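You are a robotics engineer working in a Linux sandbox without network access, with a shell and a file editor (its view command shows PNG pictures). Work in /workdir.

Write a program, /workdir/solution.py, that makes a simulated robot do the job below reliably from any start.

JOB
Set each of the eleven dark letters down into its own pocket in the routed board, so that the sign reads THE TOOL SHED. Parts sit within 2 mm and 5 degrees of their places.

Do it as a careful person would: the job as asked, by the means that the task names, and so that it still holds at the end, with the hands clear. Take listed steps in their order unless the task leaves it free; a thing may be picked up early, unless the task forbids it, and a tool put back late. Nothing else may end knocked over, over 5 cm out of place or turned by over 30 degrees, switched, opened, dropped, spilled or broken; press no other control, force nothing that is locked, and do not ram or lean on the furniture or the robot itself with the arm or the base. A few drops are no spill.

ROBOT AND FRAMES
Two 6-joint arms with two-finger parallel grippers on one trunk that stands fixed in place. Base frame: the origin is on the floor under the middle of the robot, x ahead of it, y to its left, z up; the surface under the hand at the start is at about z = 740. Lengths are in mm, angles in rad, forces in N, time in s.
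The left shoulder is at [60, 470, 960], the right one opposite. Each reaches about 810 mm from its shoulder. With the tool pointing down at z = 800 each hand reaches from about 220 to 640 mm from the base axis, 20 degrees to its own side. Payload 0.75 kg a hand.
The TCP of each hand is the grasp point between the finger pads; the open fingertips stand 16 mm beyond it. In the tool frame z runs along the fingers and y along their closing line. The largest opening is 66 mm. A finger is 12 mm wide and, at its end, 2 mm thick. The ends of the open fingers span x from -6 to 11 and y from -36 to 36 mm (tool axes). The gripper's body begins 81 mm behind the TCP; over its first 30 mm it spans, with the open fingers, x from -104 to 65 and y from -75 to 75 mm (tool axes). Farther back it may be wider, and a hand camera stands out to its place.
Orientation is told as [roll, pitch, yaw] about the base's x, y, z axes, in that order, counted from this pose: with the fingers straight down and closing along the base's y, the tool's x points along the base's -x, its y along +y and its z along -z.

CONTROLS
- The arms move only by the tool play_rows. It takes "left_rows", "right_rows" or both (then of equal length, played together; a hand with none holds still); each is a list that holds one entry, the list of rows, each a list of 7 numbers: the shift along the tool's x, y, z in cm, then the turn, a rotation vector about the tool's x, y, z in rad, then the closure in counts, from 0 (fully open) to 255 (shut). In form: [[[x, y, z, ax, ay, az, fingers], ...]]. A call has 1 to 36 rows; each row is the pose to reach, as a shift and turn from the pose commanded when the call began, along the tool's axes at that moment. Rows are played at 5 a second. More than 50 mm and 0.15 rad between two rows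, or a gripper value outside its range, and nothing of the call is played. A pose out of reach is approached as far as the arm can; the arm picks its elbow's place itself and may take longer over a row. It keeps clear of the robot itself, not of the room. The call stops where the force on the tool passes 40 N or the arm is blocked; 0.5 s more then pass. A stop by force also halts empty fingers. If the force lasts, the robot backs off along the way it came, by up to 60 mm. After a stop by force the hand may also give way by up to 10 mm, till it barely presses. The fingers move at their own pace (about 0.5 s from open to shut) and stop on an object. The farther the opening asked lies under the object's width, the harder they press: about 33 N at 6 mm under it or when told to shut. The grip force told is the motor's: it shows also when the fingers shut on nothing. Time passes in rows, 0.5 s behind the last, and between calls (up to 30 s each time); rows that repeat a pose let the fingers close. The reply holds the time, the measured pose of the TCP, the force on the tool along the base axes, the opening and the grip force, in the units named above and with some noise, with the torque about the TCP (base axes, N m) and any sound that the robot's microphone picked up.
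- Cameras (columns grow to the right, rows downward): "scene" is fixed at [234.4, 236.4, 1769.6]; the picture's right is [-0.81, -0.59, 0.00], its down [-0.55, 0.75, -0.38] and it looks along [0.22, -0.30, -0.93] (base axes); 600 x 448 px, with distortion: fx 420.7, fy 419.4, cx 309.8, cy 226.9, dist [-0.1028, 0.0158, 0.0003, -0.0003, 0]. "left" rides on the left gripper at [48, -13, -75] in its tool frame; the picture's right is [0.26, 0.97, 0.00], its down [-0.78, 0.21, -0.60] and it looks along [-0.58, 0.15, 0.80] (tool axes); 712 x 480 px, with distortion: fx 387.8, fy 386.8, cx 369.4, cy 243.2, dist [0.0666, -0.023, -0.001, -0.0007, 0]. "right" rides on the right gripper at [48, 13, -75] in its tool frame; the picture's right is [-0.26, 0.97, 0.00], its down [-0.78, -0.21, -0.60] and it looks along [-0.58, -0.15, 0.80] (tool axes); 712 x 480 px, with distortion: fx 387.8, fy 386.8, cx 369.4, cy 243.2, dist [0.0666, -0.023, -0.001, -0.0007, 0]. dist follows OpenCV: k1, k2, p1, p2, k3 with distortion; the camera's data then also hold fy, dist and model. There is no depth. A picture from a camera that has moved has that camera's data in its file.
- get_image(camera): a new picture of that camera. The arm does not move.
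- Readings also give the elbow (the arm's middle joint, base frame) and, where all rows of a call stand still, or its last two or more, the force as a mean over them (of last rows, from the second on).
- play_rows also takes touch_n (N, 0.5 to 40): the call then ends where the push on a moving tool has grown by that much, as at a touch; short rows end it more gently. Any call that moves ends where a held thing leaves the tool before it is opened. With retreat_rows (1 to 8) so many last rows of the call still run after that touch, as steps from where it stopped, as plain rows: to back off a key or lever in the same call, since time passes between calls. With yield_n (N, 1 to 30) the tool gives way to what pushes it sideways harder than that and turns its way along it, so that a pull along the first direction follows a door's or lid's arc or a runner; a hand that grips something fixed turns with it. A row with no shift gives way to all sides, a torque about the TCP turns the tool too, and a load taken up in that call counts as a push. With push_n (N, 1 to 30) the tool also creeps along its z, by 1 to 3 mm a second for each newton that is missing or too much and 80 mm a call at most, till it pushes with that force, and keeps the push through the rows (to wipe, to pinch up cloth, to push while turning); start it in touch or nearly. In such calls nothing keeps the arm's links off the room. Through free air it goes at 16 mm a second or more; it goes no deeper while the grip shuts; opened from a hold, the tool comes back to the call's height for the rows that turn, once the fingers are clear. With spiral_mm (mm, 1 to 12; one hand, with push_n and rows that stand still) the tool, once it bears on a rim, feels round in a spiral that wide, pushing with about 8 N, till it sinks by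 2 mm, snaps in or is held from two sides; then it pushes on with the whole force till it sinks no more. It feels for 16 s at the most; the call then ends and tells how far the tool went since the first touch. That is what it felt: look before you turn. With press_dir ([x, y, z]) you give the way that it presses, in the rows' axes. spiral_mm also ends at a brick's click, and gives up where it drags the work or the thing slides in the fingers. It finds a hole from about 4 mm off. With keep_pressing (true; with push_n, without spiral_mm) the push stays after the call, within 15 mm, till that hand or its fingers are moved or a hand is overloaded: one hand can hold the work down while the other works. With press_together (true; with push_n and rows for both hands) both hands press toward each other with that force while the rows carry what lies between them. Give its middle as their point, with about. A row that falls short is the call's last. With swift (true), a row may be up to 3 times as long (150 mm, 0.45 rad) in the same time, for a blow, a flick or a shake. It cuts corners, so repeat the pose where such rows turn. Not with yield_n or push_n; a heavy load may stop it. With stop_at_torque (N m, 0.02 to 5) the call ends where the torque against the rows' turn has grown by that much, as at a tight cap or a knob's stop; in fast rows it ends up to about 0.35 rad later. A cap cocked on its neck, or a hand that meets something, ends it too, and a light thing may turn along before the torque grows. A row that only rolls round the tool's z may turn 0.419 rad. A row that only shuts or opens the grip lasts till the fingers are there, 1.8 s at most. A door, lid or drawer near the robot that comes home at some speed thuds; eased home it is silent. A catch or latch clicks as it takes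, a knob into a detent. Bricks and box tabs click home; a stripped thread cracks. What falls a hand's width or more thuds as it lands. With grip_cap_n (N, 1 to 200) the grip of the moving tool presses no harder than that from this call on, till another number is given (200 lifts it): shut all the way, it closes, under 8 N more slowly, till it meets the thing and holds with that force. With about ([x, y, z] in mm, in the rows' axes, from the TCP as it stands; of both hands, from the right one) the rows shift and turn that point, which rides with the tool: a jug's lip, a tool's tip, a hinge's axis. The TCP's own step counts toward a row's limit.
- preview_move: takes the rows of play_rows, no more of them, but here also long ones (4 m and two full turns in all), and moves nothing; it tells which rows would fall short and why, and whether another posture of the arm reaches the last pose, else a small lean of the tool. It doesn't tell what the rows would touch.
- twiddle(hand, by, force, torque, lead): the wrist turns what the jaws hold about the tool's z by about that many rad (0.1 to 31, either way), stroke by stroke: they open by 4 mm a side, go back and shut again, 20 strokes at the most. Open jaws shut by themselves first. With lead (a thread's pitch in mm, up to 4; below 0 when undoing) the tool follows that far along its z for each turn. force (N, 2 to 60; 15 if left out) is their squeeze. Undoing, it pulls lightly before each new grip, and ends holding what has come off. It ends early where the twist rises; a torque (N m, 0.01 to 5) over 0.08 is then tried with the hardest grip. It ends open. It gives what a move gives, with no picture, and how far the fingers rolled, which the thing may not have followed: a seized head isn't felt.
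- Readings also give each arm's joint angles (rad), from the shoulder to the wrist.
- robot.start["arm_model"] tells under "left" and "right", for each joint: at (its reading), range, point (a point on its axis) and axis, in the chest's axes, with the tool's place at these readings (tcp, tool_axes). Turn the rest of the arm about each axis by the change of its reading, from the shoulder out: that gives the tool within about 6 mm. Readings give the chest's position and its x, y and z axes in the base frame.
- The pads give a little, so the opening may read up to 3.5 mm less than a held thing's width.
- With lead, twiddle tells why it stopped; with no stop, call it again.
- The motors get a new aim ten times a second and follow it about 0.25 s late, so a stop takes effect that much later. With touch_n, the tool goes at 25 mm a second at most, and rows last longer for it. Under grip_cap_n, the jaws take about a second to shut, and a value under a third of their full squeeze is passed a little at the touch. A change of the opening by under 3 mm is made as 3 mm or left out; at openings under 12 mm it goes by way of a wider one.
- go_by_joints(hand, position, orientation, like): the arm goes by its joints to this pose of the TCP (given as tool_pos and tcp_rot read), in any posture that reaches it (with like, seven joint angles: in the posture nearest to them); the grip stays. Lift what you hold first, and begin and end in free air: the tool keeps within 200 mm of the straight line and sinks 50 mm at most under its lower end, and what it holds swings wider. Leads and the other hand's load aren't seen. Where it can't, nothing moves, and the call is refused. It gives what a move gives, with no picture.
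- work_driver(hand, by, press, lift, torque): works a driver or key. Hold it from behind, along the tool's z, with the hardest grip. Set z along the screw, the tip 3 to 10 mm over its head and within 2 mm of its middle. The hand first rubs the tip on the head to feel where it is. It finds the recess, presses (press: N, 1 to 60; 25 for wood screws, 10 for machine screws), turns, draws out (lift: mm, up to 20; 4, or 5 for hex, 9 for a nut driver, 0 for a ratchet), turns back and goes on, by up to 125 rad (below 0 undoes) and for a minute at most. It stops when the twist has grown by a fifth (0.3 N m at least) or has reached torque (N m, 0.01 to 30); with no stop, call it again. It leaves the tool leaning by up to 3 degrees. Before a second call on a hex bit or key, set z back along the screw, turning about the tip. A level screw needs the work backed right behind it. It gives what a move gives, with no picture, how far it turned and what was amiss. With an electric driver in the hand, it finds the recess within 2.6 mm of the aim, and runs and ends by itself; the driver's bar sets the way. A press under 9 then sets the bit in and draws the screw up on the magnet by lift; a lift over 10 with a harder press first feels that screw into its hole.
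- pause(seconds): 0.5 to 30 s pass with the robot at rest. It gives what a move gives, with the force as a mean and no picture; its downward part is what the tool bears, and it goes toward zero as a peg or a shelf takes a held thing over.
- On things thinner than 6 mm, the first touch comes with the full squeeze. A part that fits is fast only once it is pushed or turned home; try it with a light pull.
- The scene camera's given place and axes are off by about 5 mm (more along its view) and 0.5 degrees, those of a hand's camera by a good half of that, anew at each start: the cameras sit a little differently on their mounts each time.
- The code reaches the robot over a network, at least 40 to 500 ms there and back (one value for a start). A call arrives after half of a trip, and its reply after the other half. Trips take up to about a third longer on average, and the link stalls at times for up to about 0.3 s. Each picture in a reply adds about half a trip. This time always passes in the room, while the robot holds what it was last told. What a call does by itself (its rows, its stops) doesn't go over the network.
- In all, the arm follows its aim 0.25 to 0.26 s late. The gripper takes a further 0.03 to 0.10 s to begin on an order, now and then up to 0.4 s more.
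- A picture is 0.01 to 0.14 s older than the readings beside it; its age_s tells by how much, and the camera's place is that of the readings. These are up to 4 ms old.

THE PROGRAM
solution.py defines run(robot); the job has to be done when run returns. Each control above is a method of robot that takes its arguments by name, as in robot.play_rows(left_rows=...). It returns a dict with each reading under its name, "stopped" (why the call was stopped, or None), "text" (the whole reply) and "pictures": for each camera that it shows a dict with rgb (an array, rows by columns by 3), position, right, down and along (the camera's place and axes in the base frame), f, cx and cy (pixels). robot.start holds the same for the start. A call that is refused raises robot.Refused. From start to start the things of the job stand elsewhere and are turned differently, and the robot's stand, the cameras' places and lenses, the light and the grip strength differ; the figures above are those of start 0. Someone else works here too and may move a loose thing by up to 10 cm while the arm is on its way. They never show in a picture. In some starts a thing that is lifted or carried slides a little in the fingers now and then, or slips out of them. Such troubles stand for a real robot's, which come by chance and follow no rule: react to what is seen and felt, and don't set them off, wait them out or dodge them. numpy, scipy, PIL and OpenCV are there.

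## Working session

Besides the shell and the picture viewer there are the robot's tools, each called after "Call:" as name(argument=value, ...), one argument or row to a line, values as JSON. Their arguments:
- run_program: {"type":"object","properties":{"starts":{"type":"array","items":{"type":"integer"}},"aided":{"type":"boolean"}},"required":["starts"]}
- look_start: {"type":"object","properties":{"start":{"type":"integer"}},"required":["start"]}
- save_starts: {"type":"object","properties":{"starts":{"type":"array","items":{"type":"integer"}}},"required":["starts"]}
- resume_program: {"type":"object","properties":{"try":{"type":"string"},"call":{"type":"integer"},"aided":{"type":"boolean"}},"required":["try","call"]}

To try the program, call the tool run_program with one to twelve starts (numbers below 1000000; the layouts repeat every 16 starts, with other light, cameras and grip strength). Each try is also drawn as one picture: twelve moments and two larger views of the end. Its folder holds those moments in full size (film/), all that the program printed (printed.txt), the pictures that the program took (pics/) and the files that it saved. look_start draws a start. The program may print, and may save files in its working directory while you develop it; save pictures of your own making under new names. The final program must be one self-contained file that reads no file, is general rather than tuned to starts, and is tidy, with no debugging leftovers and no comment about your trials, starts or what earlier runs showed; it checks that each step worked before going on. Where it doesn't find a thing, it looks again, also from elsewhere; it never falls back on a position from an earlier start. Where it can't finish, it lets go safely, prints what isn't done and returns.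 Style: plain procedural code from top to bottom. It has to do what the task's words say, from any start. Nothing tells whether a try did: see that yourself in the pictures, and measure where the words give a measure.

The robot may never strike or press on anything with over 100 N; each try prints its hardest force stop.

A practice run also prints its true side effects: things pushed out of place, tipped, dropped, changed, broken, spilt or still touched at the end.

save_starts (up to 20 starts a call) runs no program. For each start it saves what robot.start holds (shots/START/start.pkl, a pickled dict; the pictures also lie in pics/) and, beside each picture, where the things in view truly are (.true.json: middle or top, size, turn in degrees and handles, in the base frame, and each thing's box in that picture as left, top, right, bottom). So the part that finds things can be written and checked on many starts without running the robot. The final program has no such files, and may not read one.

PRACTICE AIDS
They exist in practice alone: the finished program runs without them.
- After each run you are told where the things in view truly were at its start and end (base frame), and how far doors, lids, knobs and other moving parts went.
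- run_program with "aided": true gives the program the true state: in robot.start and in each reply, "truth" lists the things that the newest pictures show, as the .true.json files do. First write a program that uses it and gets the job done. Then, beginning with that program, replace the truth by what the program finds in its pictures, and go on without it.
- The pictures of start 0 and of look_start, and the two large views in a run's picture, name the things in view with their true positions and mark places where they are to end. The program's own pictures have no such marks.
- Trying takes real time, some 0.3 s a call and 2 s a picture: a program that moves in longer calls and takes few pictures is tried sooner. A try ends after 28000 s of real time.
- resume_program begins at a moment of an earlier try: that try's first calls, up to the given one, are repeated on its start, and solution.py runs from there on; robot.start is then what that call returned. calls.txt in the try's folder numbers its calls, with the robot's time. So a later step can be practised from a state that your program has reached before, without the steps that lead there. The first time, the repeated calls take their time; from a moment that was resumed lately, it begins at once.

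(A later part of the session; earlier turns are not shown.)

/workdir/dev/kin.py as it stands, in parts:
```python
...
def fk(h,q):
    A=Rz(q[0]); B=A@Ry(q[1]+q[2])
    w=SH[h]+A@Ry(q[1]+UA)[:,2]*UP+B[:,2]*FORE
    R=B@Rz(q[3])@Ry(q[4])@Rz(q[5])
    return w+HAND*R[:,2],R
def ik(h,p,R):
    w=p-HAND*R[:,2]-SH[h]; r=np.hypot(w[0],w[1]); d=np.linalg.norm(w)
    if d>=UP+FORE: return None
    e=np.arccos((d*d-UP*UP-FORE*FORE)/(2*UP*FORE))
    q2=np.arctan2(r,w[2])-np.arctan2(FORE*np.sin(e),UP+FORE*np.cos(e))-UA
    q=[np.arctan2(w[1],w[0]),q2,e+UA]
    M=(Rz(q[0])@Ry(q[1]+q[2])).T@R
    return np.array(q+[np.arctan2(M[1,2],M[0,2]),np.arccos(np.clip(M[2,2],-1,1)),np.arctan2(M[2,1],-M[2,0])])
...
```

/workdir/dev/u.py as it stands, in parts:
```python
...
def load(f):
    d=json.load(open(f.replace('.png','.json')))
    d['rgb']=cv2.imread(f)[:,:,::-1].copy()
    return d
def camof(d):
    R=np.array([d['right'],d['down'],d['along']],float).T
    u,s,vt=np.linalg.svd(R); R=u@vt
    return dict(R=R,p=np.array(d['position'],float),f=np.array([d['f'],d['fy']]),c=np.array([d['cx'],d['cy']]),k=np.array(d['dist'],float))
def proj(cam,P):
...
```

View /workdir/pics/a.png

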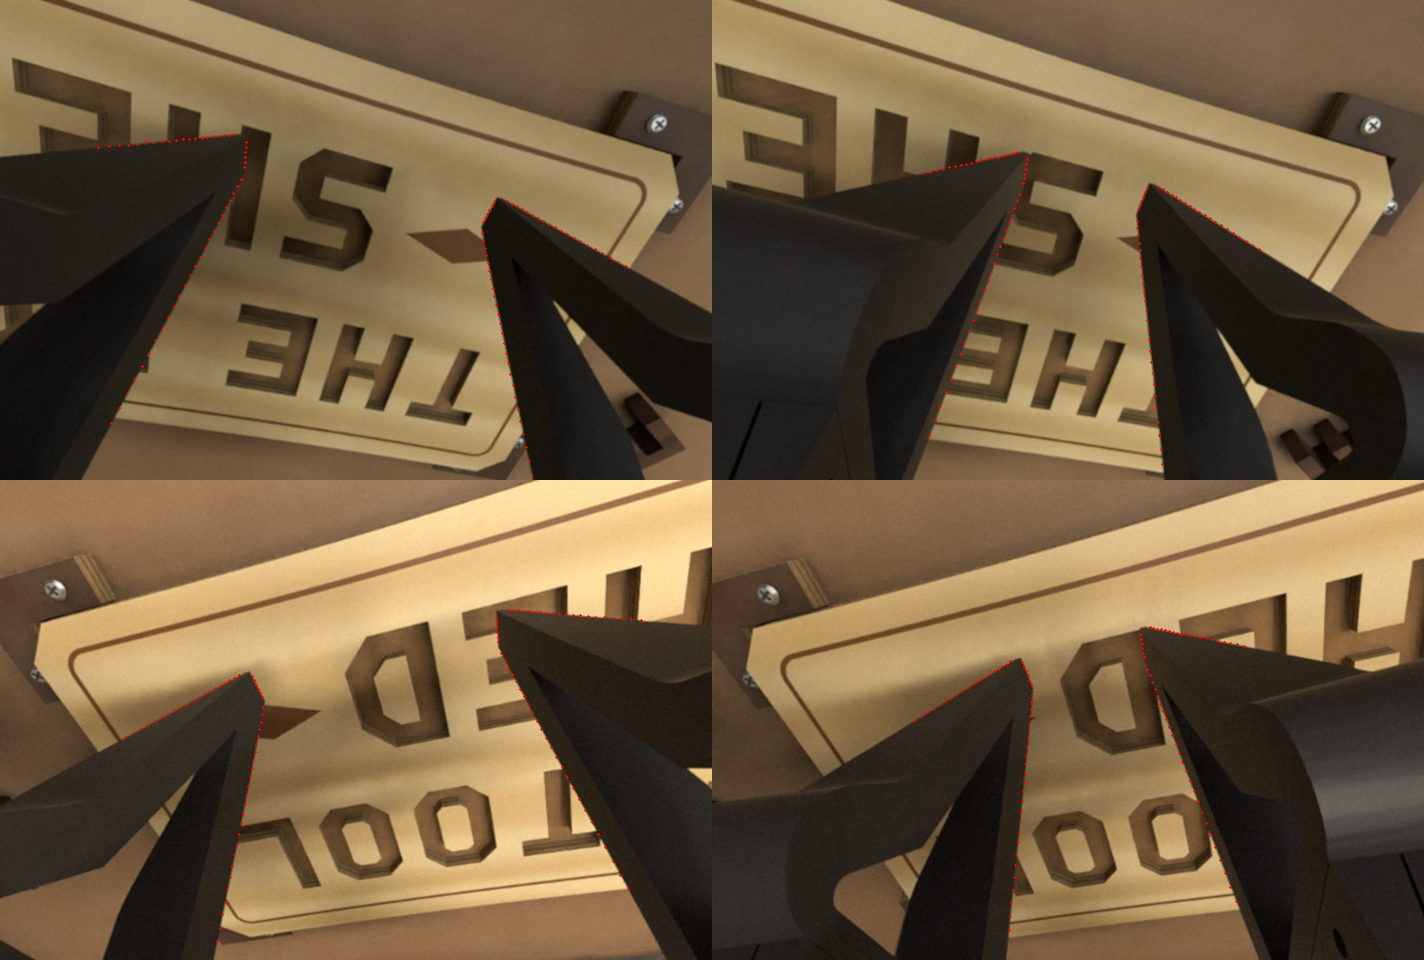

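```bash
mkdir -p /workdir/src; cd /workdir/src; cat > a_geom.py <<'EOF'
"""Sets eleven letters into the pockets of a routed board, so that it reads THE TOOL SHED.

Poses are 4 x 4 matrices in the base frame; lengths are in mm.
"""
import cv2
import numpy as np
from scipy.ndimage import map_coordinates
from scipy.spatial.transform import Rotation

# ---------------------------------------------------------------- the things of the job

TABLE_Z = 740.0
THICK = 18.0            # of the letters and of the board
POCKET_DEPTH = 6.0
PLAY = 0.4              # between a letter and the wall of its pocket

# Outlines about a letter's middle, with the material to the left of each edge.
OUTLINES = {
    "T": [[(-4.5, -23), (4.5, -23), (4.5, 14), (16, 14), (16, 23), (-16, 23), (-16, 14), (-4.5, 14)]],
    "H": [[(-16, -23), (-7, -23), (-7, -4.5), (7, -4.5), (7, -23), (16, -23), (16, 23), (7, 23),
           (7, 4.5), (-7, 4.5), (-7, 23), (-16, 23)]],
    "E": [[(-16, -23), (16, -23), (16, -14), (-7, -14), (-7, -4.5), (10, -4.5), (10, 4.5), (-7, 4.5),
           (-7, 14), (16, 14), (16, 23), (-16, 23)]],
    "L": [[(-16, -23), (16, -23), (16, -14), (-7, -14), (-7, 23), (-16, 23)]],
    "S": [[(-16, -23), (9, -23), (16, -16), (16, -2.5), (9, 4.5), (-7, 4.5), (-7, 14), (16, 14), (16, 23),
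           (-9, 23), (-16, 16), (-16, 2.5), (-9, -4.5), (7, -4.5), (7, -14), (-16, -14)]],
    "O": [[(-8, -23), (8, -23), (16, -15), (16, 15), (8, 23), (-8, 23), (-16, 15), (-16, -15)],
          [(-7, -11), (-7, 11), (-4, 14), (4, 14), (7, 11), (7, -11), (4, -14), (-4, -14)]],
    "D": [[(-16, -23), (5, -23), (16, -12), (16, 12), (5, 23), (-16, 23)],
          [(-7, 14), (1, 14), (7, 8), (7, -8), (1, -14), (-7, -14)]],
}
HALF_TURN_ALIKE = "HOS"

# The pockets in reading order, about the middle of the board's top.
POCKETS = [("T", -143, 36), ("H", -99, 36), ("E", -55, 36),
           ("T", 11, 36), ("O", 55, 36), ("O", 99, 36), ("L", 143, 36),
           ("S", -66, -36), ("H", -22, -36), ("E", 22, -36), ("D", 66, -36)]
BOARD_RIM = [(-178, -90), (178, -90), (190, -78), (190, 78), (178, 90), (-178, 90), (-190, 78), (-190, -78)]
DIAMONDS = [[(x - 22, -36), (x, -44), (x + 22, -36), (x, -28)] for x in (-118, 118)]
BORDER = (178.5, 78.5)  # half sizes of the printed border line, which is 2 mm wide


# ---------------------------------------------------------------- poses

def turn(vector):
    return cv2.Rodrigues(np.asarray(vector, float))[0]


def turn_of(R):
    return Rotation.from_matrix(R).as_rotvec()


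def frame(p=(0, 0, 0), R=np.eye(3)):
    T = np.eye(4)
    T[:3, :3], T[:3, 3] = R, p
    return T


def flat(x, y, z, yaw):
    return frame((x, y, z), turn((0, 0, yaw)))


def inverse(T):
    return frame(-T[:3, :3].T @ T[:3, 3], T[:3, :3].T)


def carry(T, points):
    return np.asarray(points, float) @ T[:3, :3].T + T[:3, 3]


def moved(T, step):
    """T shifted by step[:3] and turned about its own origin by step[3:], in the base's axes."""
    return frame(T[:3, 3] + step[:3], turn(step[3:]) @ T[:3, :3])


def raised(T, height):
    return frame(T[:3, 3] + (0, 0, height), T[:3, :3])


def step_between(A, B):
    return np.concatenate([B[:3, 3] - A[:3, 3], turn_of(B[:3, :3] @ A[:3, :3].T)])


def yaw_of(T):
    return np.arctan2(T[1, 0], T[0, 0])


def tilt_of(T):
    return np.arccos(np.clip(T[2, 2], -1, 1))


def unit(v):
    return v / np.maximum(np.linalg.norm(v, axis=-1, keepdims=True), 1e-9)


def sides_of(loops):
    """Starts and ends of all edges of some closed outlines."""
    loops = [np.array(loop, float) for loop in loops]
    return np.vstack(loops), np.vstack([np.roll(loop, -1, 0) for loop in loops])


def points_along(starts, ends, spacing, margin):
    """Points spread over straight edges, each with its edge's direction and number."""
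    points, ways, numbers = [], [], []
    for number, (a, b) in enumerate(zip(starts, ends)):
        length = np.linalg.norm(b - a)
        count = max(1, int(round((length - 2 * margin) / spacing)))
        for s in margin + (np.arange(count) + 0.5) * (length - 2 * margin) / count:
            points.append(a + (b - a) * s / length)
            ways.append((b - a) / length)
            numbers.append(number)
    return np.array(points), np.array(ways), np.array(numbers)


def at_height(points, z):
    return np.column_stack([points, np.full(len(points), float(z))])


EOF
cat > b_cam.py <<'EOF'
# ---------------------------------------------------------------- cameras and edge fitting

def camera_pose(picture):
    u, _, vt = np.linalg.svd(np.array([picture["right"], picture["down"], picture["along"]], float).T)
    return frame(picture["position"], u @ vt)


def make_view(picture, pose):
    """A picture with its lens, its pose and the mask of the pixels that show the room."""
    rgb = np.asarray(picture["rgb"], np.float32)
    return {"pose": pose, "rgb": rgb,
            "focal": np.array([picture["f"], picture.get("fy", picture["f"])], float),
            "centre": np.array([picture["cx"], picture["cy"]], float),
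            "dist": np.array(picture.get("dist", np.zeros(5)), float),
            "grey": cv2.GaussianBlur(rgb[..., :2].mean(2), (0, 0), 0.7),
            "free": np.ones(rgb.shape[:2], np.uint8)}


def project(view, points):
    q = (np.asarray(points, float) - view["pose"][:3, 3]) @ view["pose"][:3, :3]
    depth = np.maximum(q[..., 2], 1.0)
    x, y = q[..., 0] / depth, q[..., 1] / depth
    k1, k2, p1, p2, k3 = view["dist"]
    r2 = np.minimum(x * x + y * y, 2.0)
    gain = 1 + r2 * (k1 + r2 * (k2 + r2 * k3))
    bent = np.stack([x * gain + 2 * p1 * x * y + p2 * (r2 + 2 * x * x),
                     y * gain + p1 * (r2 + 2 * y * y) + 2 * p2 * x * y], -1)
    return np.where(q[..., 2:] > 1.0, bent * view["focal"] + view["centre"], -1e4)


def on_plane(view, pixel, z):
    """Where the ray through a pixel meets a level plane, or None."""
    lens = np.array([[view["focal"][0], 0, view["centre"][0]], [0, view["focal"][1], view["centre"][1]], [0, 0, 1]])
    x, y = cv2.undistortPoints(np.array([[pixel]], float), lens, view["dist"]).ravel()
    ray = view["pose"][:3, :3] @ (x, y, 1)
    if ray[2] > -0.05:
        return None
    return view["pose"][:3, 3] + ray * (z - view["pose"][2, 3]) / ray[2]


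def sample(image, pixels):
    return map_coordinates(image, [pixels[..., 1], pixels[..., 0]], order=1, mode="nearest")


def within(mask, pixels):
    """Which pixels lie inside the picture and on the mask."""
    x, y = np.rint(pixels[..., 0]).astype(int), np.rint(pixels[..., 1]).astype(int)
    inside = (x >= 1) & (y >= 1) & (x < mask.shape[1] - 1) & (y < mask.shape[0] - 1)
    return inside & (mask[np.clip(y, 0, mask.shape[0] - 1), np.clip(x, 0, mask.shape[1] - 1)] > 0)


def paint_hull(mask, pixels, value):
    corners = np.rint(np.clip(pixels, -5000, 5000) * 8).astype(np.int32)
    cv2.fillConvexPoly(mask, cv2.convexHull(corners), value, shift=3)


def edge_geometry(view, points, ways, pivot):
    """Pixels of edge points, the normals there (to the right of the edge, seen from the camera),
    and how far the edges move along them for a step of the thing about the pivot."""
    pixels = project(view, points)
    slope = np.stack([project(view, points + 0.05 * axis) - pixels for axis in np.eye(3)], -1) / 0.05
    along = unit(np.einsum("nij,nj->ni", slope, ways))
    normals = np.column_stack([-along[:, 1], along[:, 0]])
    pull = np.einsum("ni,nij->nj", normals, slope)
    return pixels, normals, np.hstack([pull, np.cross(points - pivot, pull)])


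def best_peaks(strength, offsets, reach):
    """The offset and height of the best peak in each row, with a liking for near ones."""
    inner = strength[:, 1:-1]
    peaks = (inner >= strength[:, :-2]) & (inner > strength[:, 2:])
    liking = np.where(peaks, inner, 0) * np.exp(-0.5 * (offsets[1:-1] / reach) ** 2)
    rows, at = np.arange(len(strength)), liking.argmax(1) + 1
    before, top, after = strength[rows, at - 1], strength[rows, at], strength[rows, at + 1]
    fine = np.clip(0.5 * (before - after) / np.minimum(before - 2 * top + after, -1e-9), -1, 1)
    return offsets[at] + fine * (offsets[1] - offsets[0]), np.where(liking.max(1) > 0, top, 0)


def find_bright_edges(view, pixels, normals, reach):
    """Offsets to edges that get brighter along their normals, and weights for them."""
    offsets = np.arange(-reach - 1.5, reach + 1.51, 0.5)
    profile = sample(view["grey"], pixels[:, None] + offsets[:, None] * normals[:, None])
    rise = (profile[:, 4:] - profile[:, :-4]) / (profile.max(1, keepdims=True) + 10)
    found, height = best_peaks(rise, offsets[2:-2], reach)
    return found, np.clip((height - 0.06) / 0.1, 0, 1)


def robust_step(rows, offsets, weights, scale, stiffness, strayed):
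    """The step that brings edges to where they were found; a spring holds it near the first guess."""
    step = np.zeros(rows.shape[1])
    for sharpness in (0.3, 0.6, 1, 1, 1):
        w = weights / (1 + (sharpness * (offsets - rows @ step) / scale) ** 2) ** 2 / scale ** 2
        step = np.linalg.solve((rows.T * w) @ rows + stiffness, rows.T @ (w * offsets) - stiffness @ strayed)
    return step


def fit_edges(view, pose, edges_at, finder, reaches, stiffness, mask):
    """Moves a thing's pose till its edges lie on those of the picture.

    Returns the pose, the share of the edge points that found their edge, and their number.
    """
    first, share, count = pose, 0.0, 0
    for reach in reaches:
        points, ways = edges_at(pose)
        pixels, normals, rows = edge_geometry(view, carry(pose, points), ways @ pose[:3, :3].T, pose[:3, 3])
        seen = within(mask, pixels + reach * normals) & within(mask, pixels - reach * normals)
        count = int(seen.sum())
        if count < 10:
            return pose, 0.0, count
        offsets, weights = finder(view, pixels[seen], normals[seen], reach)
        step = robust_step(rows[seen], offsets, weights, 0.35 * reach, stiffness, step_between(first, pose))
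        pose = moved(pose, step)
        share = float(np.mean(weights * np.exp(-0.5 * ((offsets - rows[seen] @ step) / 0.7) ** 2)))
    return pose, share, count


def springs(shift, angle):
    return np.diag(1 / np.concatenate([np.broadcast_to(shift, 3), np.radians(np.broadcast_to(angle, 3))]) ** 2)


EOF
cat > c_board.py <<'EOF'
# ---------------------------------------------------------------- seeing the board

def board_edges():
    """Edge points of the board's top, with the darker side to their left."""
    loops = [np.array(loop) + (x, y) for kind, x, y in POCKETS for loop in OUTLINES[kind]]
    points, ways, _ = points_along(*sides_of(loops), 2.5, 1.2)
    parts = [(points + PLAY * np.column_stack([ways[:, 1], -ways[:, 0]]), ways),
             points_along(*sides_of(DIAMONDS), 2.5, 3)[:2],
             points_along(*sides_of([BOARD_RIM[::-1]]), 6, 3)[:2]]
    for grown, order in ((1, 1), (-1, -1)):
        loop = np.array([(-1, -1), (1, -1), (1, 1), (-1, 1)])[::order] * (np.array(BORDER) + grown)
        parts.append(points_along(*sides_of([loop]), 6, 14)[:2])
    return tuple(at_height(np.vstack(part), 0) for part in zip(*parts))


BOARD_EDGES = board_edges()


def band_pass(image, mask, cell):
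    def blurred(width):
        return (cv2.GaussianBlur(image * mask, (0, 0), width / cell)
                / (cv2.GaussianBlur(mask, (0, 0), width / cell) + 1e-3))
    return (blurred(2.0) - blurred(9.0)) * mask


def board_pattern(cell):
    """The board's light and dark as a plan, with so many mm to a pixel."""
    half = np.array([204, 104]) // cell
    plan = np.zeros(2 * half[::-1] + 1, np.uint8)

    def fill(loops, value):
        corners = [np.rint((np.array(loop) / cell + half) * 8).astype(np.int32) for loop in loops]
        cv2.fillPoly(plan, corners, value, cv2.LINE_AA, 3)

    fill([BOARD_RIM], 255)
    fill(DIAMONDS, 0)
    for kind, x, y in POCKETS:
        fill([np.array(loop) + (x, y) for loop in OUTLINES[kind]], 0)
    return band_pass(plan.astype(np.float32), np.ones(plan.shape, np.float32), cell), half


def search_board(view, guess, reach, turns, cell=2):
    """The level pose within reach of a guess at which the board's plan matches best, and how well."""
    pattern, half = board_pattern(cell)
    extra = int(reach // cell)
    u, v = np.meshgrid(*[np.arange(-h - extra, h + extra + 1) * float(cell) for h in half])
    grid = np.stack([u, v, 0 * u], -1)
    light = np.log(view["grey"] + 15)
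    best, best_pose = -1.0, guess
    for angle in turns:
        pose = guess @ flat(0, 0, 0, angle)
        pixels = project(view, carry(pose, grid))
        mask = within(view["free"], pixels).astype(np.float32)
        plan = band_pass(cv2.remap(light, pixels.astype(np.float32), None, cv2.INTER_LINEAR), mask, cell)
        plan = np.clip(plan, -0.4, 0.4)
        match = cv2.matchTemplate(plan, pattern, cv2.TM_CCORR)
        wanted = cv2.matchTemplate(mask, pattern ** 2, cv2.TM_CCORR) + 0.03 * (pattern ** 2).sum()
        present = cv2.matchTemplate(plan ** 2, np.ones_like(pattern), cv2.TM_CCORR) + 1.0
        _, score, _, (i, j) = cv2.minMaxLoc(match / np.sqrt(wanted * present))
        if score > best:
            best, best_pose = score, pose @ frame(((i - extra) * cell, (j - extra) * cell, 0))
    return best_pose, best


def fit_board(view, guess, mask, reaches):
    return fit_edges(view, guess, lambda pose: BOARD_EDGES, find_bright_edges, reaches, springs(10, 3), mask)


EOF
cat > ../dev/lib.py <<'EOF'
import glob,pickle,sys,time
for _f in sorted(glob.glob('/workdir/src/[a-y]_*.py')): exec(compile(open(_f).read(),_f,'exec'))
np.set_printoptions(precision=2,suppress=True,linewidth=220)
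def shots(run):
    L=pickle.load(open(f'/workdir/runs/{run}/log.pkl','rb')); out=[]; st={}
    for t,r,kw in L:
        if t=='snap':
            out.append(dict(h=kw['h'],kind=kw.get('kind'),pic=r['pictures'][kw['h']],r=dict(st),truth=r.get('truth'),kw=kw))
        else: st.update({k:v for k,v in r.items() if k!='pictures'})
    return out,L[0][1]
RUNS=[f'005_start{i}' for i in (1,4,6,9,11,13)]
TRUE_BOARD=flat(495,0,758,-np.pi/2)
def save(name,ims,cols):
    ims=list(ims)
    while len(ims)%cols: ims.append(ims[0]*0)
    cv2.imwrite('/workdir/pics/'+name,np.clip(np.vstack([np.hstack(ims[i:i+cols]) for i in range(0,len(ims),cols)]),0,255).astype(np.uint8)[:,:,::-1])
EOF
cd ../dev; cat > t4.py <<'EOF'
from lib import *
import kin
M=pickle.load(open('mounts.pkl','rb'))
def fmask(view,mount,gap):
    v=dict(view,pose=mount); m=np.ones((480,712),np.uint8)
    for s in (-1,1):
        P=np.array([(-2.3,0,16),(7.5,0,16),(7.5,2.1,16),(-22.6,5.6,-40),(19,26.6,-40),(-22,30,-40),(30,8,-50)])
        P[:,1]=s*(P[:,1]+gap/2); paint_hull(m,project(v,P),0)
    return cv2.erode(m,np.ones((7,7)))
out=[]
for run in RUNS:
    S,st=shots(run)
    for s in S:
        if s['kind'] not in('board','finger'): continue
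        h=s['h']; nom=inverse(frame(*kin.pose(st,h)))@camera_pose(st['pictures'][h])
        mount=frame(M[run,h]['p']+(2.6,0,0),M[run,h]['R'])
        read=camera_pose(s['pic'])@inverse(nom)
        v=make_view(s['pic'],read@mount); v['free']=fmask(v,mount,s['r'][h+'_finger_gap'])
        t=time.time()
        B,sc=search_board(v,TRUE_BOARD,36,np.radians(np.arange(-6,7,2)))
        t1=time.time()
        B,sh,n=fit_board(v,B,v['free'],(10,8,6,4,3,2,2))
        true=TRUE_BOARD@inverse(B)@read
        d=step_between(read,true)
        print(run,h,s['kind'],'%.2f %.2f %d'%(sc,sh,n),d[:3],np.degrees(d[3:]),'%.2f %.2f'%(t1-t,time.time()-t1))
        out.append(dict(run=run,h=h,read=read,true=true,share=sh,n=n,r=s['r'],kind=s['kind']))
pickle.dump(out,open('boardfits.pkl','wb'))
EOF
python3 t4.py > t4.out; head -40 t4.out; awk '$5<0.7' t4.out
```

```text
005_start1 left finger 0.84 0.95 590 [-1.36  0.49  2.01] [-0.75  1.16  1.33] 0.05 0.01
005_start1 left finger 0.83 0.95 540 [-1.12  0.26  1.94] [-0.75  1.14  1.31] 0.05 0.01
005_start1 left finger 0.78 0.90 504 [-1.16  0.28  1.93] [-0.78  1.13  1.3 ] 0.05 0.02
005_start1 left finger 0.67 0.76 476 [-1.19  0.51  1.76] [-0.77  1.16  1.32] 0.04 0.01
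005_start1 left finger 0.83 0.94 581 [-1.28  0.55  1.98] [-0.75  1.16  1.33] 0.05 0.02
005_start1 left board 0.86 0.92 899 [-0.57  1.15  0.81] [-0.78  1.28  1.51] 0.05 0.02
005_start1 left board 0.81 0.91 542 [-0.29  1.55  0.31] [-0.9   1.14  1.71] 0.04 0.01
005_start1 left board 0.74 0.91 737 [0.82 1.15 1.8 ] [-0.52  1.01  0.91] 0.04 0.02
005_start1 left board 0.73 0.92 291 [ 0.51 -1.34  2.89] [-1.02  1.01  1.41] 0.04 0.01
005_start1 left board 0.76 0.95 179 [-1.62 -1.22  0.81] [-0.89  0.75  1.48] 0.04 0.01
005_start1 left board 0.84 0.95 994 [0.03 1.1  1.  ] [-0.51  0.97  1.2 ] 0.04 0.02
005_start1 left board 0.80 0.96 363 [-1.14 -0.26  1.92] [-0.91  1.08  1.32] 0.04 0.01
005_start1 left board 0.69 0.93 168 [-1.05 -1.04  0.07] [-0.84  0.68  1.29] 0.04 0.01
005_start1 left board 0.89 0.96 838 [-0.55  1.78  0.97] [-0.77  1.29  1.24] 0.04 0.02
005_start1 left board 0.85 0.96 588 [-1.26  0.25  2.02] [-0.91  1.06  1.1 ] 0.05 0.01
005_start1 left board 0.83 0.93 693 [0.9  0.58 1.67] [-0.53  1.26  1.4 ] 0.04 0.01
005_start1 left board 0.81 0.96 246 [-1.32  0.71  0.19] [-1.09  1.18  1.42] 0.04 0.01
005_start1 right finger 0.76 0.97 598 [-2.15  3.43  0.69] [ 2.69 -0.26  2.18] 0.04 0.02
005_start1 right finger 0.75 0.96 501 [-2.23  3.13  0.86] [ 2.68 -0.28  2.18] 0.04 0.01
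005_start1 right finger 0.71 0.93 455 [-2.29  3.39  0.84] [ 2.68 -0.26  2.17] 0.04 0.01
005_start1 right finger 0.60 0.75 431 [-2.25  3.29  0.89] [ 2.7  -0.27  2.18] 0.04 0.01
005_start1 right finger 0.76 0.95 593 [-2.11  3.26  0.94] [ 2.69 -0.26  2.19] 0.04 0.01
005_start1 right board 0.78 0.97 668 [-2.23  2.9   0.59] [ 3.   -0.16  2.15] 0.04 0.02
005_start1 right board 0.82 0.97 725 [-2.36  3.09  1.05] [2.77 0.02 2.42] 0.04 0.02
005_start1 right board 0.74 0.97 347 [-0.39  2.62  1.36] [ 2.74 -1.18  1.78] 0.04 0.01
005_start1 right board 0.80 0.97 749 [ 1.44 -1.07  4.5 ] [ 1.29 -2.28  1.49] 0.04 0.02
005_start1 right board 0.47 0.93 927 [-3.35  1.92  0.43] [ 2.   -0.15  2.12] 0.05 0.02
005_start1 right board 0.83 0.97 695 [-2.64  2.73  1.01] [1.98 0.01 2.8 ] 0.04 0.02
005_start1 right board 0.77 0.95 312 [-3.09  3.05 -0.21] [1.7  0.4  2.63] 0.04 0.01
005_start1 right board 0.68 0.97 955 [-3.42  0.46 -0.57] [1.75 0.66 2.65] 0.04 0.02
005_start1 right board 0.81 0.96 356 [-2.35  2.05  0.01] [ 2.62 -0.31  2.37] 0.04 0.01
005_start1 right board 0.78 0.94 216 [-0.59  1.71 -0.12] [ 2.29 -0.39  2.83] 0.04 0.01
005_start1 right board 0.66 0.97 372 [-1.66  0.55  1.35] [ 2.34 -1.    2.13] 0.04 0.01
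005_start1 right board 0.77 0.96 423 [ 2.26 -0.26  3.08] [ 1.69 -2.32  1.16] 0.04 0.01
005_start4 left finger 0.75 0.94 568 [-0.9  -1.56 -0.64] [ 0.45 -1.15 -1.15] 0.04 0.02
005_start4 left finger 0.75 0.94 506 [-0.98 -1.71 -0.63] [ 0.42 -1.15 -1.15] 0.04 0.01
005_start4 left finger 0.70 0.89 462 [-0.82 -1.48 -0.51] [ 0.37 -1.15 -1.17] 0.04 0.01
005_start4 left finger 0.59 0.72 428 [-0.89 -1.43 -0.51] [ 0.36 -1.15 -1.17] 0.04 0.01
005_start4 left finger 0.72 0.93 563 [-0.86 -1.58 -0.52] [ 0.44 -1.16 -1.15] 0.04 0.02
005_start4 left board 0.82 0.94 566 [-1.37 -2.34  0.41] [ 0.49 -1.19 -1.17] 0.04 0.02
005_start9 left finger 0.53 0.69 432 [ 2.15  4.45 -0.11] [2.48 0.18 0.59] 0.05 0.01
```

```bash
cd /workdir/dev; cat > t5.py <<'EOF'
from lib import *
import kin
D=pickle.load(open('boardfits.pkl','rb'))
def jac(h,T):
    q=kin.ik(h,T[:3,3],T[:3,:3]); J=[]
    for j in range(6):
        d=np.zeros(6); d[j]=1e-5; J.append(step_between(frame(*kin.fk(h,q)),frame(*kin.fk(h,q+d)))/1e-5)
    return np.array(J).T,q
def blocks(h,T):
    J,q=jac(h,T); R=T[:3,:3]; Z=np.zeros((3,3)); I=np.eye(3)
    return dict(J=J,wt=np.vstack([I,Z]),wr=np.vstack([Z,I]),tt=np.vstack([R,Z]),tr=np.vstack([Z,R]),G=J*(-J[2])[None]/500,Q=J*q[None])
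W=np.array([1,1,1,150,150,150.])
for model in (['wt','wr'],['wt','wr','tt','tr'],['J'],['J','wt'],['J','tt','tr'],['J','wt','wr','tt','tr'],['J','G','tt','tr'],['J','G','Q','wt','wr','tt','tr']):
    res=[];X=[]
    for run in RUNS:
        for h in ('left','right'):
            d=[x for x in D if x['run']==run and x['h']==h and x['n']>200][4:]
            A=np.vstack([np.hstack([blocks(h,x['read'])[k] for k in model])*W[:,None] for x in d]); b=np.concatenate([step_between(x['read'],x['true'])*W for x in d])
            sig=np.concatenate([{'wt':[3]*3,'tt':[1]*3,'wr':[.03]*3,'tr':[.01]*3,'J':[.03]*6,'G':[.01]*6,'Q':[.01]*6}[k] for k in model])
            x=np.linalg.solve(A.T@A/0.25+np.diag(1/sig**2),A.T@b/0.25); r=((b-A@x).reshape(-1,6)/W); res.append(r); X.append(x)
    r=np.vstack(res); print(model,r[:,:3].std(0),np.degrees(r[:,3:].std(0)))
    if model in (['J','tt','tr'],['J','wt','wr','tt','tr']): print(np.array(X)*np.where(sig<0.5,1000,1))
EOF
python3 t5.py
```

```text
['wt', 'wr'] [1.12 1.15 1.3 ] [0.48 0.47 0.37]
['wt', 'wr', 'tt', 'tr'] [0.77 0.8  1.27] [0.17 0.16 0.35]
['J'] [0.98 1.04 0.43] [0.19 0.21 0.11]
['J', 'wt'] [0.58 0.69 0.27] [0.14 0.14 0.06]
['J', 'tt', 'tr'] [0.63 0.7  0.41] [0.13 0.13 0.1 ]
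[[  7.31   0.71  -4.48 -21.45   7.6  -10.7    0.89   0.56  -0.19   2.4    2.95  -1.19]
 [ -2.88 -24.41  34.73  19.13 -35.25 -45.93   0.65   1.07   2.37  -5.94   2.84  -5.1 ]
 [-11.49  -2.59   4.45  26.03  -9.27   4.07   0.71  -0.46   0.08   3.86   2.81   0.45]
 [ 18.24 -17.96  36.44 -18.07 -55.11  10.02  -0.12  -1.95   0.9   -2.28   0.88   1.11]
 [ -3.43  -5.64   8.87   2.96  -6.27 -69.11   0.51  -0.5    0.44   1.46   2.52  -7.68]
 [ 20.43   0.93  -1.35 -40.96  -6.49  33.36  -0.59  -0.42   0.74  -1.89   2.66   3.71]
 [ -2.4   19.25 -32.57  29.62  38.2  -20.18   0.43   0.86  -0.51   1.08   2.29  -2.24]
 [ 33.26   8.07 -12.46 -87.49   0.21 -31.4    0.56   1.38  -0.48  -4.76   3.28  -3.49]
 [ 15.53  -1.91   0.95 -31.43   8.84  49.76   0.83  -0.21   0.3   -0.92   0.75   5.53]
 [-14.99   4.16  -9.68  36.42  13.79 -41.76   1.35  -0.9    0.36  -2.37   2.04  -4.64]
 [-10.28   9.19 -11.97  32.97  14.35  43.54   0.23   0.12  -0.25   0.76   2.52   4.84]
 [  0.89 -19.67  25.75  21.1  -23.52  47.96  -1.09  -0.21   2.41  -3.32   1.76   5.33]]
['J', 'wt', 'wr', 'tt', 'tr'] [0.16 0.15 0.17] [0.04 0.05 0.03]
[[  7.01   2.1   -5.21 -16.61   8.96  -9.29  -0.29  -0.65   0.45  -5.59   2.05   3.03   0.92   0.49  -0.35   2.12   2.9   -1.03]
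 [ -6.06  -2.82   1.7   18.51 -27.71 -46.03  -5.41  -2.44   0.11   2.01  -0.82   2.1    0.53   1.22   0.12  -3.86   4.04  -5.11]
 [ -9.39   0.09  -1.16  26.67  -7.27   9.58  -1.64  -0.25  -0.61  -0.88   0.98   4.39   0.57  -0.5   -0.34   3.15   2.72   1.06]
 [  7.07   3.02   3.28 -14.14 -44.81  -2.76  -6.75   0.66   0.9   -2.75  -5.03  -2.22   0.15  -1.22  -0.13  -2.02   1.82  -0.31]
 [ -2.03   0.31  -3.23   5.4   -0.12 -62.62  -1.89   0.03  -1.18  -2.91   0.85   6.45   0.27  -0.34  -0.47   1.68   2.77  -6.96]
 [ 12.65   6.52  -8.78 -38.41  -2.14  24.17  -3.1    2.26   0.06   0.6   -4.27  -1.91  -0.52  -0.47  -0.09  -1.55   2.83   2.69]
 [ -6.7   -3.56   5.41  31.17  24.34 -22.58   5.6   -2.46  -0.63   0.41   2.45   2.16   0.82   0.74   0.19   1.04   2.4   -2.51]
 [ 28.56   1.24  -6.88 -88.57  -3.46 -33.31  -1.66   2.14  -1.64  -3.55   5.36   2.62   0.61   1.35  -0.15  -4.28   3.05  -3.7 ]
 [ 10.67  -3.46   1.59 -27.17  10.57  44.52   1.47   1.05  -0.95  -4.94   2.29   0.23   0.85  -0.18  -0.04  -1.59   1.37   4.95]
 [-10.61  -0.01  -2.89  35.82  12.82 -38.75   2.5   -0.79  -0.34   1.46  -0.23  -1.05   1.29  -0.82   0.32  -2.59   2.07  -4.31]
 [ -8.33   2.06  -2.26  28.97  13.14  46.71   1.05  -1.51  -1.37   3.4   -2.36   0.54   0.4    0.31  -0.48   1.05   2.18   5.19]
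 [ -2.39   3.81 -12.36  15.38 -13.04  44.07  -6.59  -1.95  -0.76   5.06   3.9   -3.76  -0.68   0.02  -0.07  -2.44   2.14   4.9 ]]
['J', 'G', 'tt', 'tr'] [0.58 0.66 0.32] [0.14 0.13 0.09]
['J', 'G', 'Q', 'wt', 'wr', 'tt', 'tr'] [0.15 0.14 0.14] [0.03 0.04 0.03]
```

```bash
cd /workdir/src; cat > d_arm.py <<'EOF'
# ---------------------------------------------------------------- the arms' geometry

SHOULDERS = {"left": np.array([60.0, 470.0, 960.0]), "right": np.array([60.0, -470.0, 960.0])}
UPPER_ARM, UPPER_ARM_BEND, FOREARM, HAND = 305.85, 0.196, 300.0, 199.8
JOINT_LOW = np.array([-2.0, -1.7, 0.30, -2.9, 0.25, -2.9])
JOINT_HIGH = np.array([2.0, 1.2, 3.0, 2.9, 2.1, 2.9])
FINGERS_DOWN = np.diag([-1.0, 1.0, -1.0])
TIP = np.array([2.6, 0.0, 16.0])    # the point between the fingertips, in the tool's frame
FULL_GAP = 66.0

# How far the joints' zeros, the arm's base and the tool may lie from where they are read.
ERROR_SPREAD = np.array([0.015, 0.006, 0.008, 0.04, 0.03, 0.05] + [8] * 3 + [0.006, 0.006, 0.02]
                        + [1] * 3 + [0.005] * 3)


def about_y(angle):
    c, s = np.cos(angle), np.sin(angle)
    return np.array([[c, 0, s], [0, 1, 0], [-s, 0, c]])


def about_z(angle):
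    c, s = np.cos(angle), np.sin(angle)
    return np.array([[c, -s, 0], [s, c, 0], [0, 0, 1]])


def tool_of(side, q):
    """The tool's pose by the six joint angles."""
    swing = about_z(q[0])
    fore = swing @ about_y(q[1] + q[2])
    R = fore @ about_z(q[3]) @ about_y(q[4]) @ about_z(q[5])
    elbow = SHOULDERS[side] + UPPER_ARM * swing @ about_y(q[1] + UPPER_ARM_BEND)[:, 2]
    return frame(elbow + FOREARM * fore[:, 2] + HAND * R[:, 2], R)


def joints_of(side, T):
    """The joint angles for a pose of the tool, elbow up; out of reach the arm is stretched."""
    wrist = T[:3, 3] - HAND * T[:3, 2] - SHOULDERS[side]
    bend = np.arccos(np.clip((wrist @ wrist - UPPER_ARM ** 2 - FOREARM ** 2) / (2 * UPPER_ARM * FOREARM), -1, 1))
    swing = np.arctan2(wrist[1], wrist[0])
    lift = (np.arctan2(np.hypot(wrist[0], wrist[1]), wrist[2]) - UPPER_ARM_BEND
            - np.arctan2(FOREARM * np.sin(bend), UPPER_ARM + FOREARM * np.cos(bend)))
    M = (about_z(swing) @ about_y(lift + bend + UPPER_ARM_BEND)).T @ T[:3, :3]
    return np.array([swing, lift, bend + UPPER_ARM_BEND, np.arctan2(M[1, 2], M[0, 2]),
                     np.arccos(np.clip(M[2, 2], -1, 1)), np.arctan2(M[2, 1], -M[2, 0])])


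def read_tool(reading, side):
    R = Rotation.from_euler("xyz", reading[side + "_tcp_rot"]).as_matrix() @ FINGERS_DOWN
    return frame(reading[side + "_tool_pos"], R)


def mounting_errors(errors):
    middle = np.array([450.0, 0.0, TABLE_Z])
    base = frame(middle + errors[6:9], turn(errors[9:12])) @ frame(-middle)
    return base, frame(errors[12:15], turn(errors[15:18]))


def true_tool(side, q, errors):
    """Where the tool truly is when the joints read q."""
    base, tool = mounting_errors(errors)
    return base @ tool_of(side, q + errors[:6]) @ tool


def joints_for(arm, T):
    """What the joints read when the tool truly is at T."""
    base, tool = mounting_errors(arm["errors"])
    return joints_of(arm["side"], inverse(base) @ T @ inverse(tool)) - arm["errors"][:6]


def reach_margin(arm, T):
    q = joints_for(arm, T)
    return min((q - JOINT_LOW).min(), (JOINT_HIGH - q).min())


def learn_errors(arm, q, seen_tool, spread):
    """Adds a sighting of the tool's true pose to the arm's calibration, and fits that anew."""
    arm["sightings"].append((q, seen_tool, spread * np.array([1, 1, 1, 0.004, 0.004, 0.004])))
    errors = arm["errors"]
    for _ in range(2):
        normal, pull = np.diag(ERROR_SPREAD ** -2.0), -errors / ERROR_SPREAD ** 2
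        for joints, seen, sigma in arm["sightings"]:
            now = true_tool(arm["side"], joints, errors)
            rows = np.array([step_between(now, true_tool(arm["side"], joints, errors + nudge))
                             for nudge in np.eye(18) * 1e-4]) / 1e-4 / sigma
            miss = step_between(now, seen) / sigma
            weight = 1 / (1 + miss @ miss / 200) if len(arm["sightings"]) > 6 else 1
            normal, pull = normal + weight * rows @ rows.T, pull + weight * rows @ miss
        errors = errors + np.linalg.solve(normal, pull)
    arm["errors"] = errors


EOF
cat > e_fingers.py <<'EOF'
# ---------------------------------------------------------------- seeing the fingers

# A finger in the tool's frame, with y counted outward from its tip's inner face.
FINGER_HULLS = [np.array([(-2.3, 0, 16), (7.5, 0, 16), (7.5, 2.1, 16), (-22.6, 5.6, -40), (-22.6, 30, -40),
                          (19, 26.6, -40), (22, 5.6, -40)]),
                np.array([(30, 6, -46), (30, 45, -46), (36, 7, -56), (36, 45, -56), (0, 6, -50), (0, 45, -50)])]
FINGER_EDGES = (np.array([(-22.6, 5.6, -40), (-2.3, 0, 16), (7.5, 2.1, 16)]),
                np.array([(-2.3, 0, 16), (7.5, 0, 16), (13.8, 15.7, -15)]))


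def on_finger(points, sign, gap):
    return (points + (0, gap / 2, 0)) * (1, sign, 1)


def finger_mask(view, mount, gap, margin):
    """The pixels that the fingers leave free."""
    mask = np.ones(view["free"].shape, np.uint8)
    for sign in (-1, 1):
        for hull in FINGER_HULLS:
            paint_hull(mask, project(dict(view, pose=mount), on_finger(hull, sign, gap)), 0)
    return cv2.erode(mask, np.ones((2 * margin + 1,) * 2, np.uint8))


def finger_edges(gap):
    """Points on the fingers' outlines as the camera sees them, with the finger to their left."""
    points, ways, _ = points_along(*FINGER_EDGES, 1.5, 1.0)
    return (np.vstack([on_finger(points, sign, gap) for sign in (-1, 1)]),
            np.vstack([ways * (1, sign, 1) * sign for sign in (-1, 1)]))


def fit_mount(views, gaps, mount):
    """The camera's pose in the tool's frame, from pictures of the fingers before a light ground.

    Returns it with the share of the fingers' outline that was found.
    """
    views, edges = [dict(view, pose=mount) for view in views], [finger_edges(gap) for gap in gaps]
    steps = np.arange(-10, 10.1, 1.25)
    shifts = np.stack(np.meshgrid(steps, steps, steps * 1.4), -1).reshape(-1, 3)
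    score = 0
    for view, (points, ways) in zip(views, edges):
        normals = edge_geometry(view, points, ways, TIP)[1]
        pixels, light = project(view, points + shifts[:, None]), np.log(view["grey"] + 10)
        contrast = sample(light, pixels + 5 * normals) - sample(light, pixels - 5 * normals)
        score = score + np.clip(contrast, -0.8, 0.8).mean(1)
    tool, share = frame(TIP + shifts[score.argmax()]), 0.0
    for reach in (8, 6, 4, 3, 2, 2):
        parts = []
        for view, (points, ways) in zip(views, edges):
            pixels, normals, rows = edge_geometry(view, carry(tool, points - TIP), ways @ tool[:3, :3].T, tool[:3, 3])
            seen = within(np.ones_like(view["free"]), pixels)
            parts.append((rows[seen], *find_bright_edges(view, pixels[seen], normals[seen], reach)))
        rows, offsets, weights = (np.concatenate(part) for part in zip(*parts))
        step = robust_step(rows, offsets, weights, 0.35 * reach, springs(5, 0.1), step_between(frame(TIP), tool))
        tool = moved(tool, step)
        share = float(np.mean(weights * (np.abs(offsets - rows @ step) < 1)))
    return inverse(tool @ frame(-TIP)) @ mount, share


EOF
cd ../dev; cat > t6.py <<'EOF'
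from lib import *
M=pickle.load(open('mounts.pkl','rb'))
DS=[]
for run in RUNS:
    S,st=shots(run)
    for h in ('left','right'):
        nom=inverse(read_tool(st,h))@camera_pose(st['pictures'][h])
        F=[s for s in S if s['h']==h and s['kind']=='finger']
        t=time.time()
        mount,sh=fit_mount([make_view(s['pic'],nom) for s in F[:3:2]],[s['r'][h+'_finger_gap'] for s in F[:3:2]],nom)
        ref=frame(M[run,h]['p']+(2.6,0,0),M[run,h]['R'])
        d=step_between(ref,mount)
        arm=dict(side=h,errors=np.zeros(18),sightings=[]); pe=[]
        for s in S:
            if s['h']!=h: continue
            q=joints_of(h,camera_pose(s['pic'])@inverse(nom)); tool=true_tool(h,q,arm['errors'])
            v=make_view(s['pic'],tool@mount); v['free']=finger_mask(v,mount,s['r'][h+'_finger_gap'],4)
            if s['kind']=='board':
                B,sc=search_board(v,TRUE_BOARD,36,np.radians(np.arange(-6,7,2)))
                B,sh2,n=fit_board(v,B,v['free'],(10,8,6,4,3,2,2))
                seen=TRUE_BOARD@inverse(B)@tool; pe.append(np.linalg.norm(step_between(tool,seen)[:3]))
                learn_errors(arm,q,seen,0.25*max(1,(500/n)**1))
            elif s['kind'] in('survey','pre'):
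                DS.append(dict(run=run,h=h,kind=s['kind'],pic=s['pic'],pose=v['pose'],free=v['free'],truth=s['truth'],mount=mount,all=st['truth']))
        print(run,h,'%.2f'%sh,d[:3],np.degrees(d[3:]),np.array(pe),'%.1f'%(time.time()-t))
pickle.dump(DS,open('ds.pkl','wb'))
EOF
python3 t6.py
```

```text
005_start1 left 0.07 [-12.33  -4.51  -8.96] [0.07 0.19 0.11] [16.17  2.8  15.99 10.47  1.1   2.11  0.86  0.84  0.37  0.6   0.12  0.67] 1.3
005_start1 right 0.06 [10.27 -0.58  6.02] [-0.17  0.21 -0.11] [11.03  1.59  8.08  5.97  1.75  0.83  0.23  0.48  0.2   0.46  0.36  0.32] 1.2
005_start4 left 0.05 [13.7   0.66  5.81] [ 0.18  0.07 -0.23] [14.93  3.95 19.39  2.86  1.17  0.63  0.33  0.62  0.84  0.22  0.24  0.4 ] 1.2
005_start4 right 0.07 [-15.58   6.72  -3.33] [-0.26  0.16 -0.01] [17.47  8.28 13.84  1.17  0.51  0.34  0.95  0.69  0.64  1.05  0.69  0.63] 1.2
005_start6 left 0.07 [-11.63  -5.78  -4.35] [0.29 0.01 0.28] [13.17 12.82 11.32 12.06  2.61  1.13  1.23  0.96  0.57  0.33  0.94  0.21] 1.2
005_start6 right 0.07 [-13.44   6.12  -7.15] [-0.33  0.23 -0.31] [13.92 25.95  3.14  1.05  1.81  3.07  0.98  1.92  1.86  1.91  0.82  0.54] 1.2
005_start9 left 0.05 [-8.39 -8.21 -0.22] [ 0.21 -0.17  0.34] [ 9.69 23.37  6.01  4.64  2.02  0.91  1.2   0.51  0.63  1.26  0.64  0.73] 1.3
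005_start9 right 0.03 [-6.05 10.98  1.64] [-0.09  0.2   0.05] [14.17 22.4   2.67  0.39  0.5   1.33  0.83  0.45  0.54  0.36  0.57  0.28] 1.2
005_start11 left 0.06 [-10.83  -5.25 -14.78] [ 0.04 -0.24  0.12] [19.08 25.12  5.07  8.42  1.88  1.96  0.5   7.76  1.61  2.26  1.23  0.76] 1.2
005_start11 right 0.05 [-11.15   9.15  -4.15] [-0.15  0.24 -0.15] [18.56  5.25 23.48  0.76  2.65  0.76  0.76  0.33  0.3   0.47  0.44  0.35] 1.2
005_start13 left 0.05 [-12.66  10.98  -6.54] [-0.12 -0.22 -0.14] [18.12 17.21 15.43 14.67  4.12  4.5  10.54  2.8   0.15  0.36  0.86  1.05] 1.2
005_start13 right 0.06 [-8.34 12.22 -6.94] [-0.22 -0.14 -0.1 ] [19.48 14.8  16.26  9.85  0.91  0.38  1.21  0.75  0.52  0.76  0.56  0.23] 1.1
```

```bash
cd /workdir/dev; sed -i 's/np.vstack(\[ways \* (1, sign, 1) \* sign for sign in (-1, 1)\]))/np.vstack([ways * (1, sign, 1) * -sign for sign in (-1, 1)]))/' ../src/e_fingers.py; python3 t6.py; cat > t7.py <<'EOF'
from lib import *
DS=pickle.load(open('ds.pkl','rb'))
ims=[]
for d in [d for d in DS if d['run']=='005_start11' and d['h']=='right'][:9]:
    v=make_view(d['pic'],d['pose']); im=v['rgb'].copy(); im[d['free']==0]*=(0.5,0.5,1.5)
    for t in d['all']:
        if 'letter' not in t['name']: continue
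        T=flat(*t['centre'],np.radians(t['yaw']))
        for loop in OUTLINES[t['name'][0].upper()]:
            px=project(v,carry(T,at_height(np.array(loop),9)))
            if (px>-1000).all(): cv2.polylines(im,[np.rint(px).astype(np.int32)],True,(0,255,0))
    ims.append(cv2.resize(im,None,fx=.7,fy=.7,interpolation=cv2.INTER_AREA))
save('a.png',ims,3)
EOF
python3 t7.py
```

```text
005_start1 left 0.85 [-0.12  0.03 -0.3 ] [0.05 0.18 0.01] [1.38 0.38 0.82 0.87 0.64 0.42 0.24 0.51 0.27 0.17 0.1  0.65] 1.0
005_start1 right 0.94 [-0.14 -0.19 -0.22] [-0.09  0.19 -0.08] [3.67 0.54 0.71 1.55 0.35 0.3  0.37 0.38 0.24 0.41 0.58 0.24] 1.0
005_start4 left 0.86 [-0.05  0.   -0.22] [ 0.05  0.11 -0.01] [2.64 0.16 0.82 0.44 0.73 0.31 0.38 0.24 0.19 0.25 0.16 0.47] 1.0
005_start4 right 0.93 [-0.1  -0.15 -0.28] [-0.1   0.16 -0.04] [6.78 0.74 1.67 0.37 0.26 0.3  0.16 0.17 0.69 0.52 0.37 0.24] 1.0
005_start6 left 0.85 [ 0.02  0.3  -0.18] [0.16 0.08 0.11] [1.91 3.93 2.45 0.71 0.65 0.47 0.12 0.18 0.3  0.59 0.6  0.23] 0.9
005_start6 right 0.94 [-0.11 -0.32 -0.32] [-0.16  0.2  -0.13] [4.39 0.12 0.35 0.7  0.4  0.15 0.41 0.88 0.32 1.64 0.09 0.32] 1.0
005_start9 left 0.81 [0.03 0.29 0.07] [0.14 0.01 0.1 ] [3.11 1.96 1.04 0.41 0.31 0.11 0.65 0.33 0.22 1.36 0.58 0.59] 0.9
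005_start9 right 0.94 [-0.17 -0.12 -0.13] [-0.06  0.18 -0.04] [1.87 2.81 0.43 0.72 0.76 0.47 0.31 0.49 0.36 0.32 0.46 0.09] 1.0
005_start11 left 0.88 [0.07 0.04 0.25] [ 0.01 -0.08  0.02] [2.31 3.76 0.51 1.13 0.3  0.46 0.13 0.5  0.27 0.27 0.27 0.5 ] 1.0
005_start11 right 0.95 [-0.21 -0.2  -0.11] [-0.09  0.2  -0.08] [4.08 1.26 1.88 0.29 0.7  0.42 0.27 0.22 0.24 0.45 0.33 0.24] 1.0
005_start13 left 0.83 [ 0.05 -0.25  0.3 ] [-0.12 -0.09 -0.08] [5.03 1.64 0.55 0.94 0.09 0.16 0.24 0.6  0.13 0.16 0.24 0.76] 1.0
005_start13 right 0.93 [ 0.03 -0.18  0.04] [-0.09  0.   -0.06] [3.76 1.36 0.54 2.13 0.38 0.29 1.09 0.34 0.5  0.35 0.28 0.18] 1.0
```

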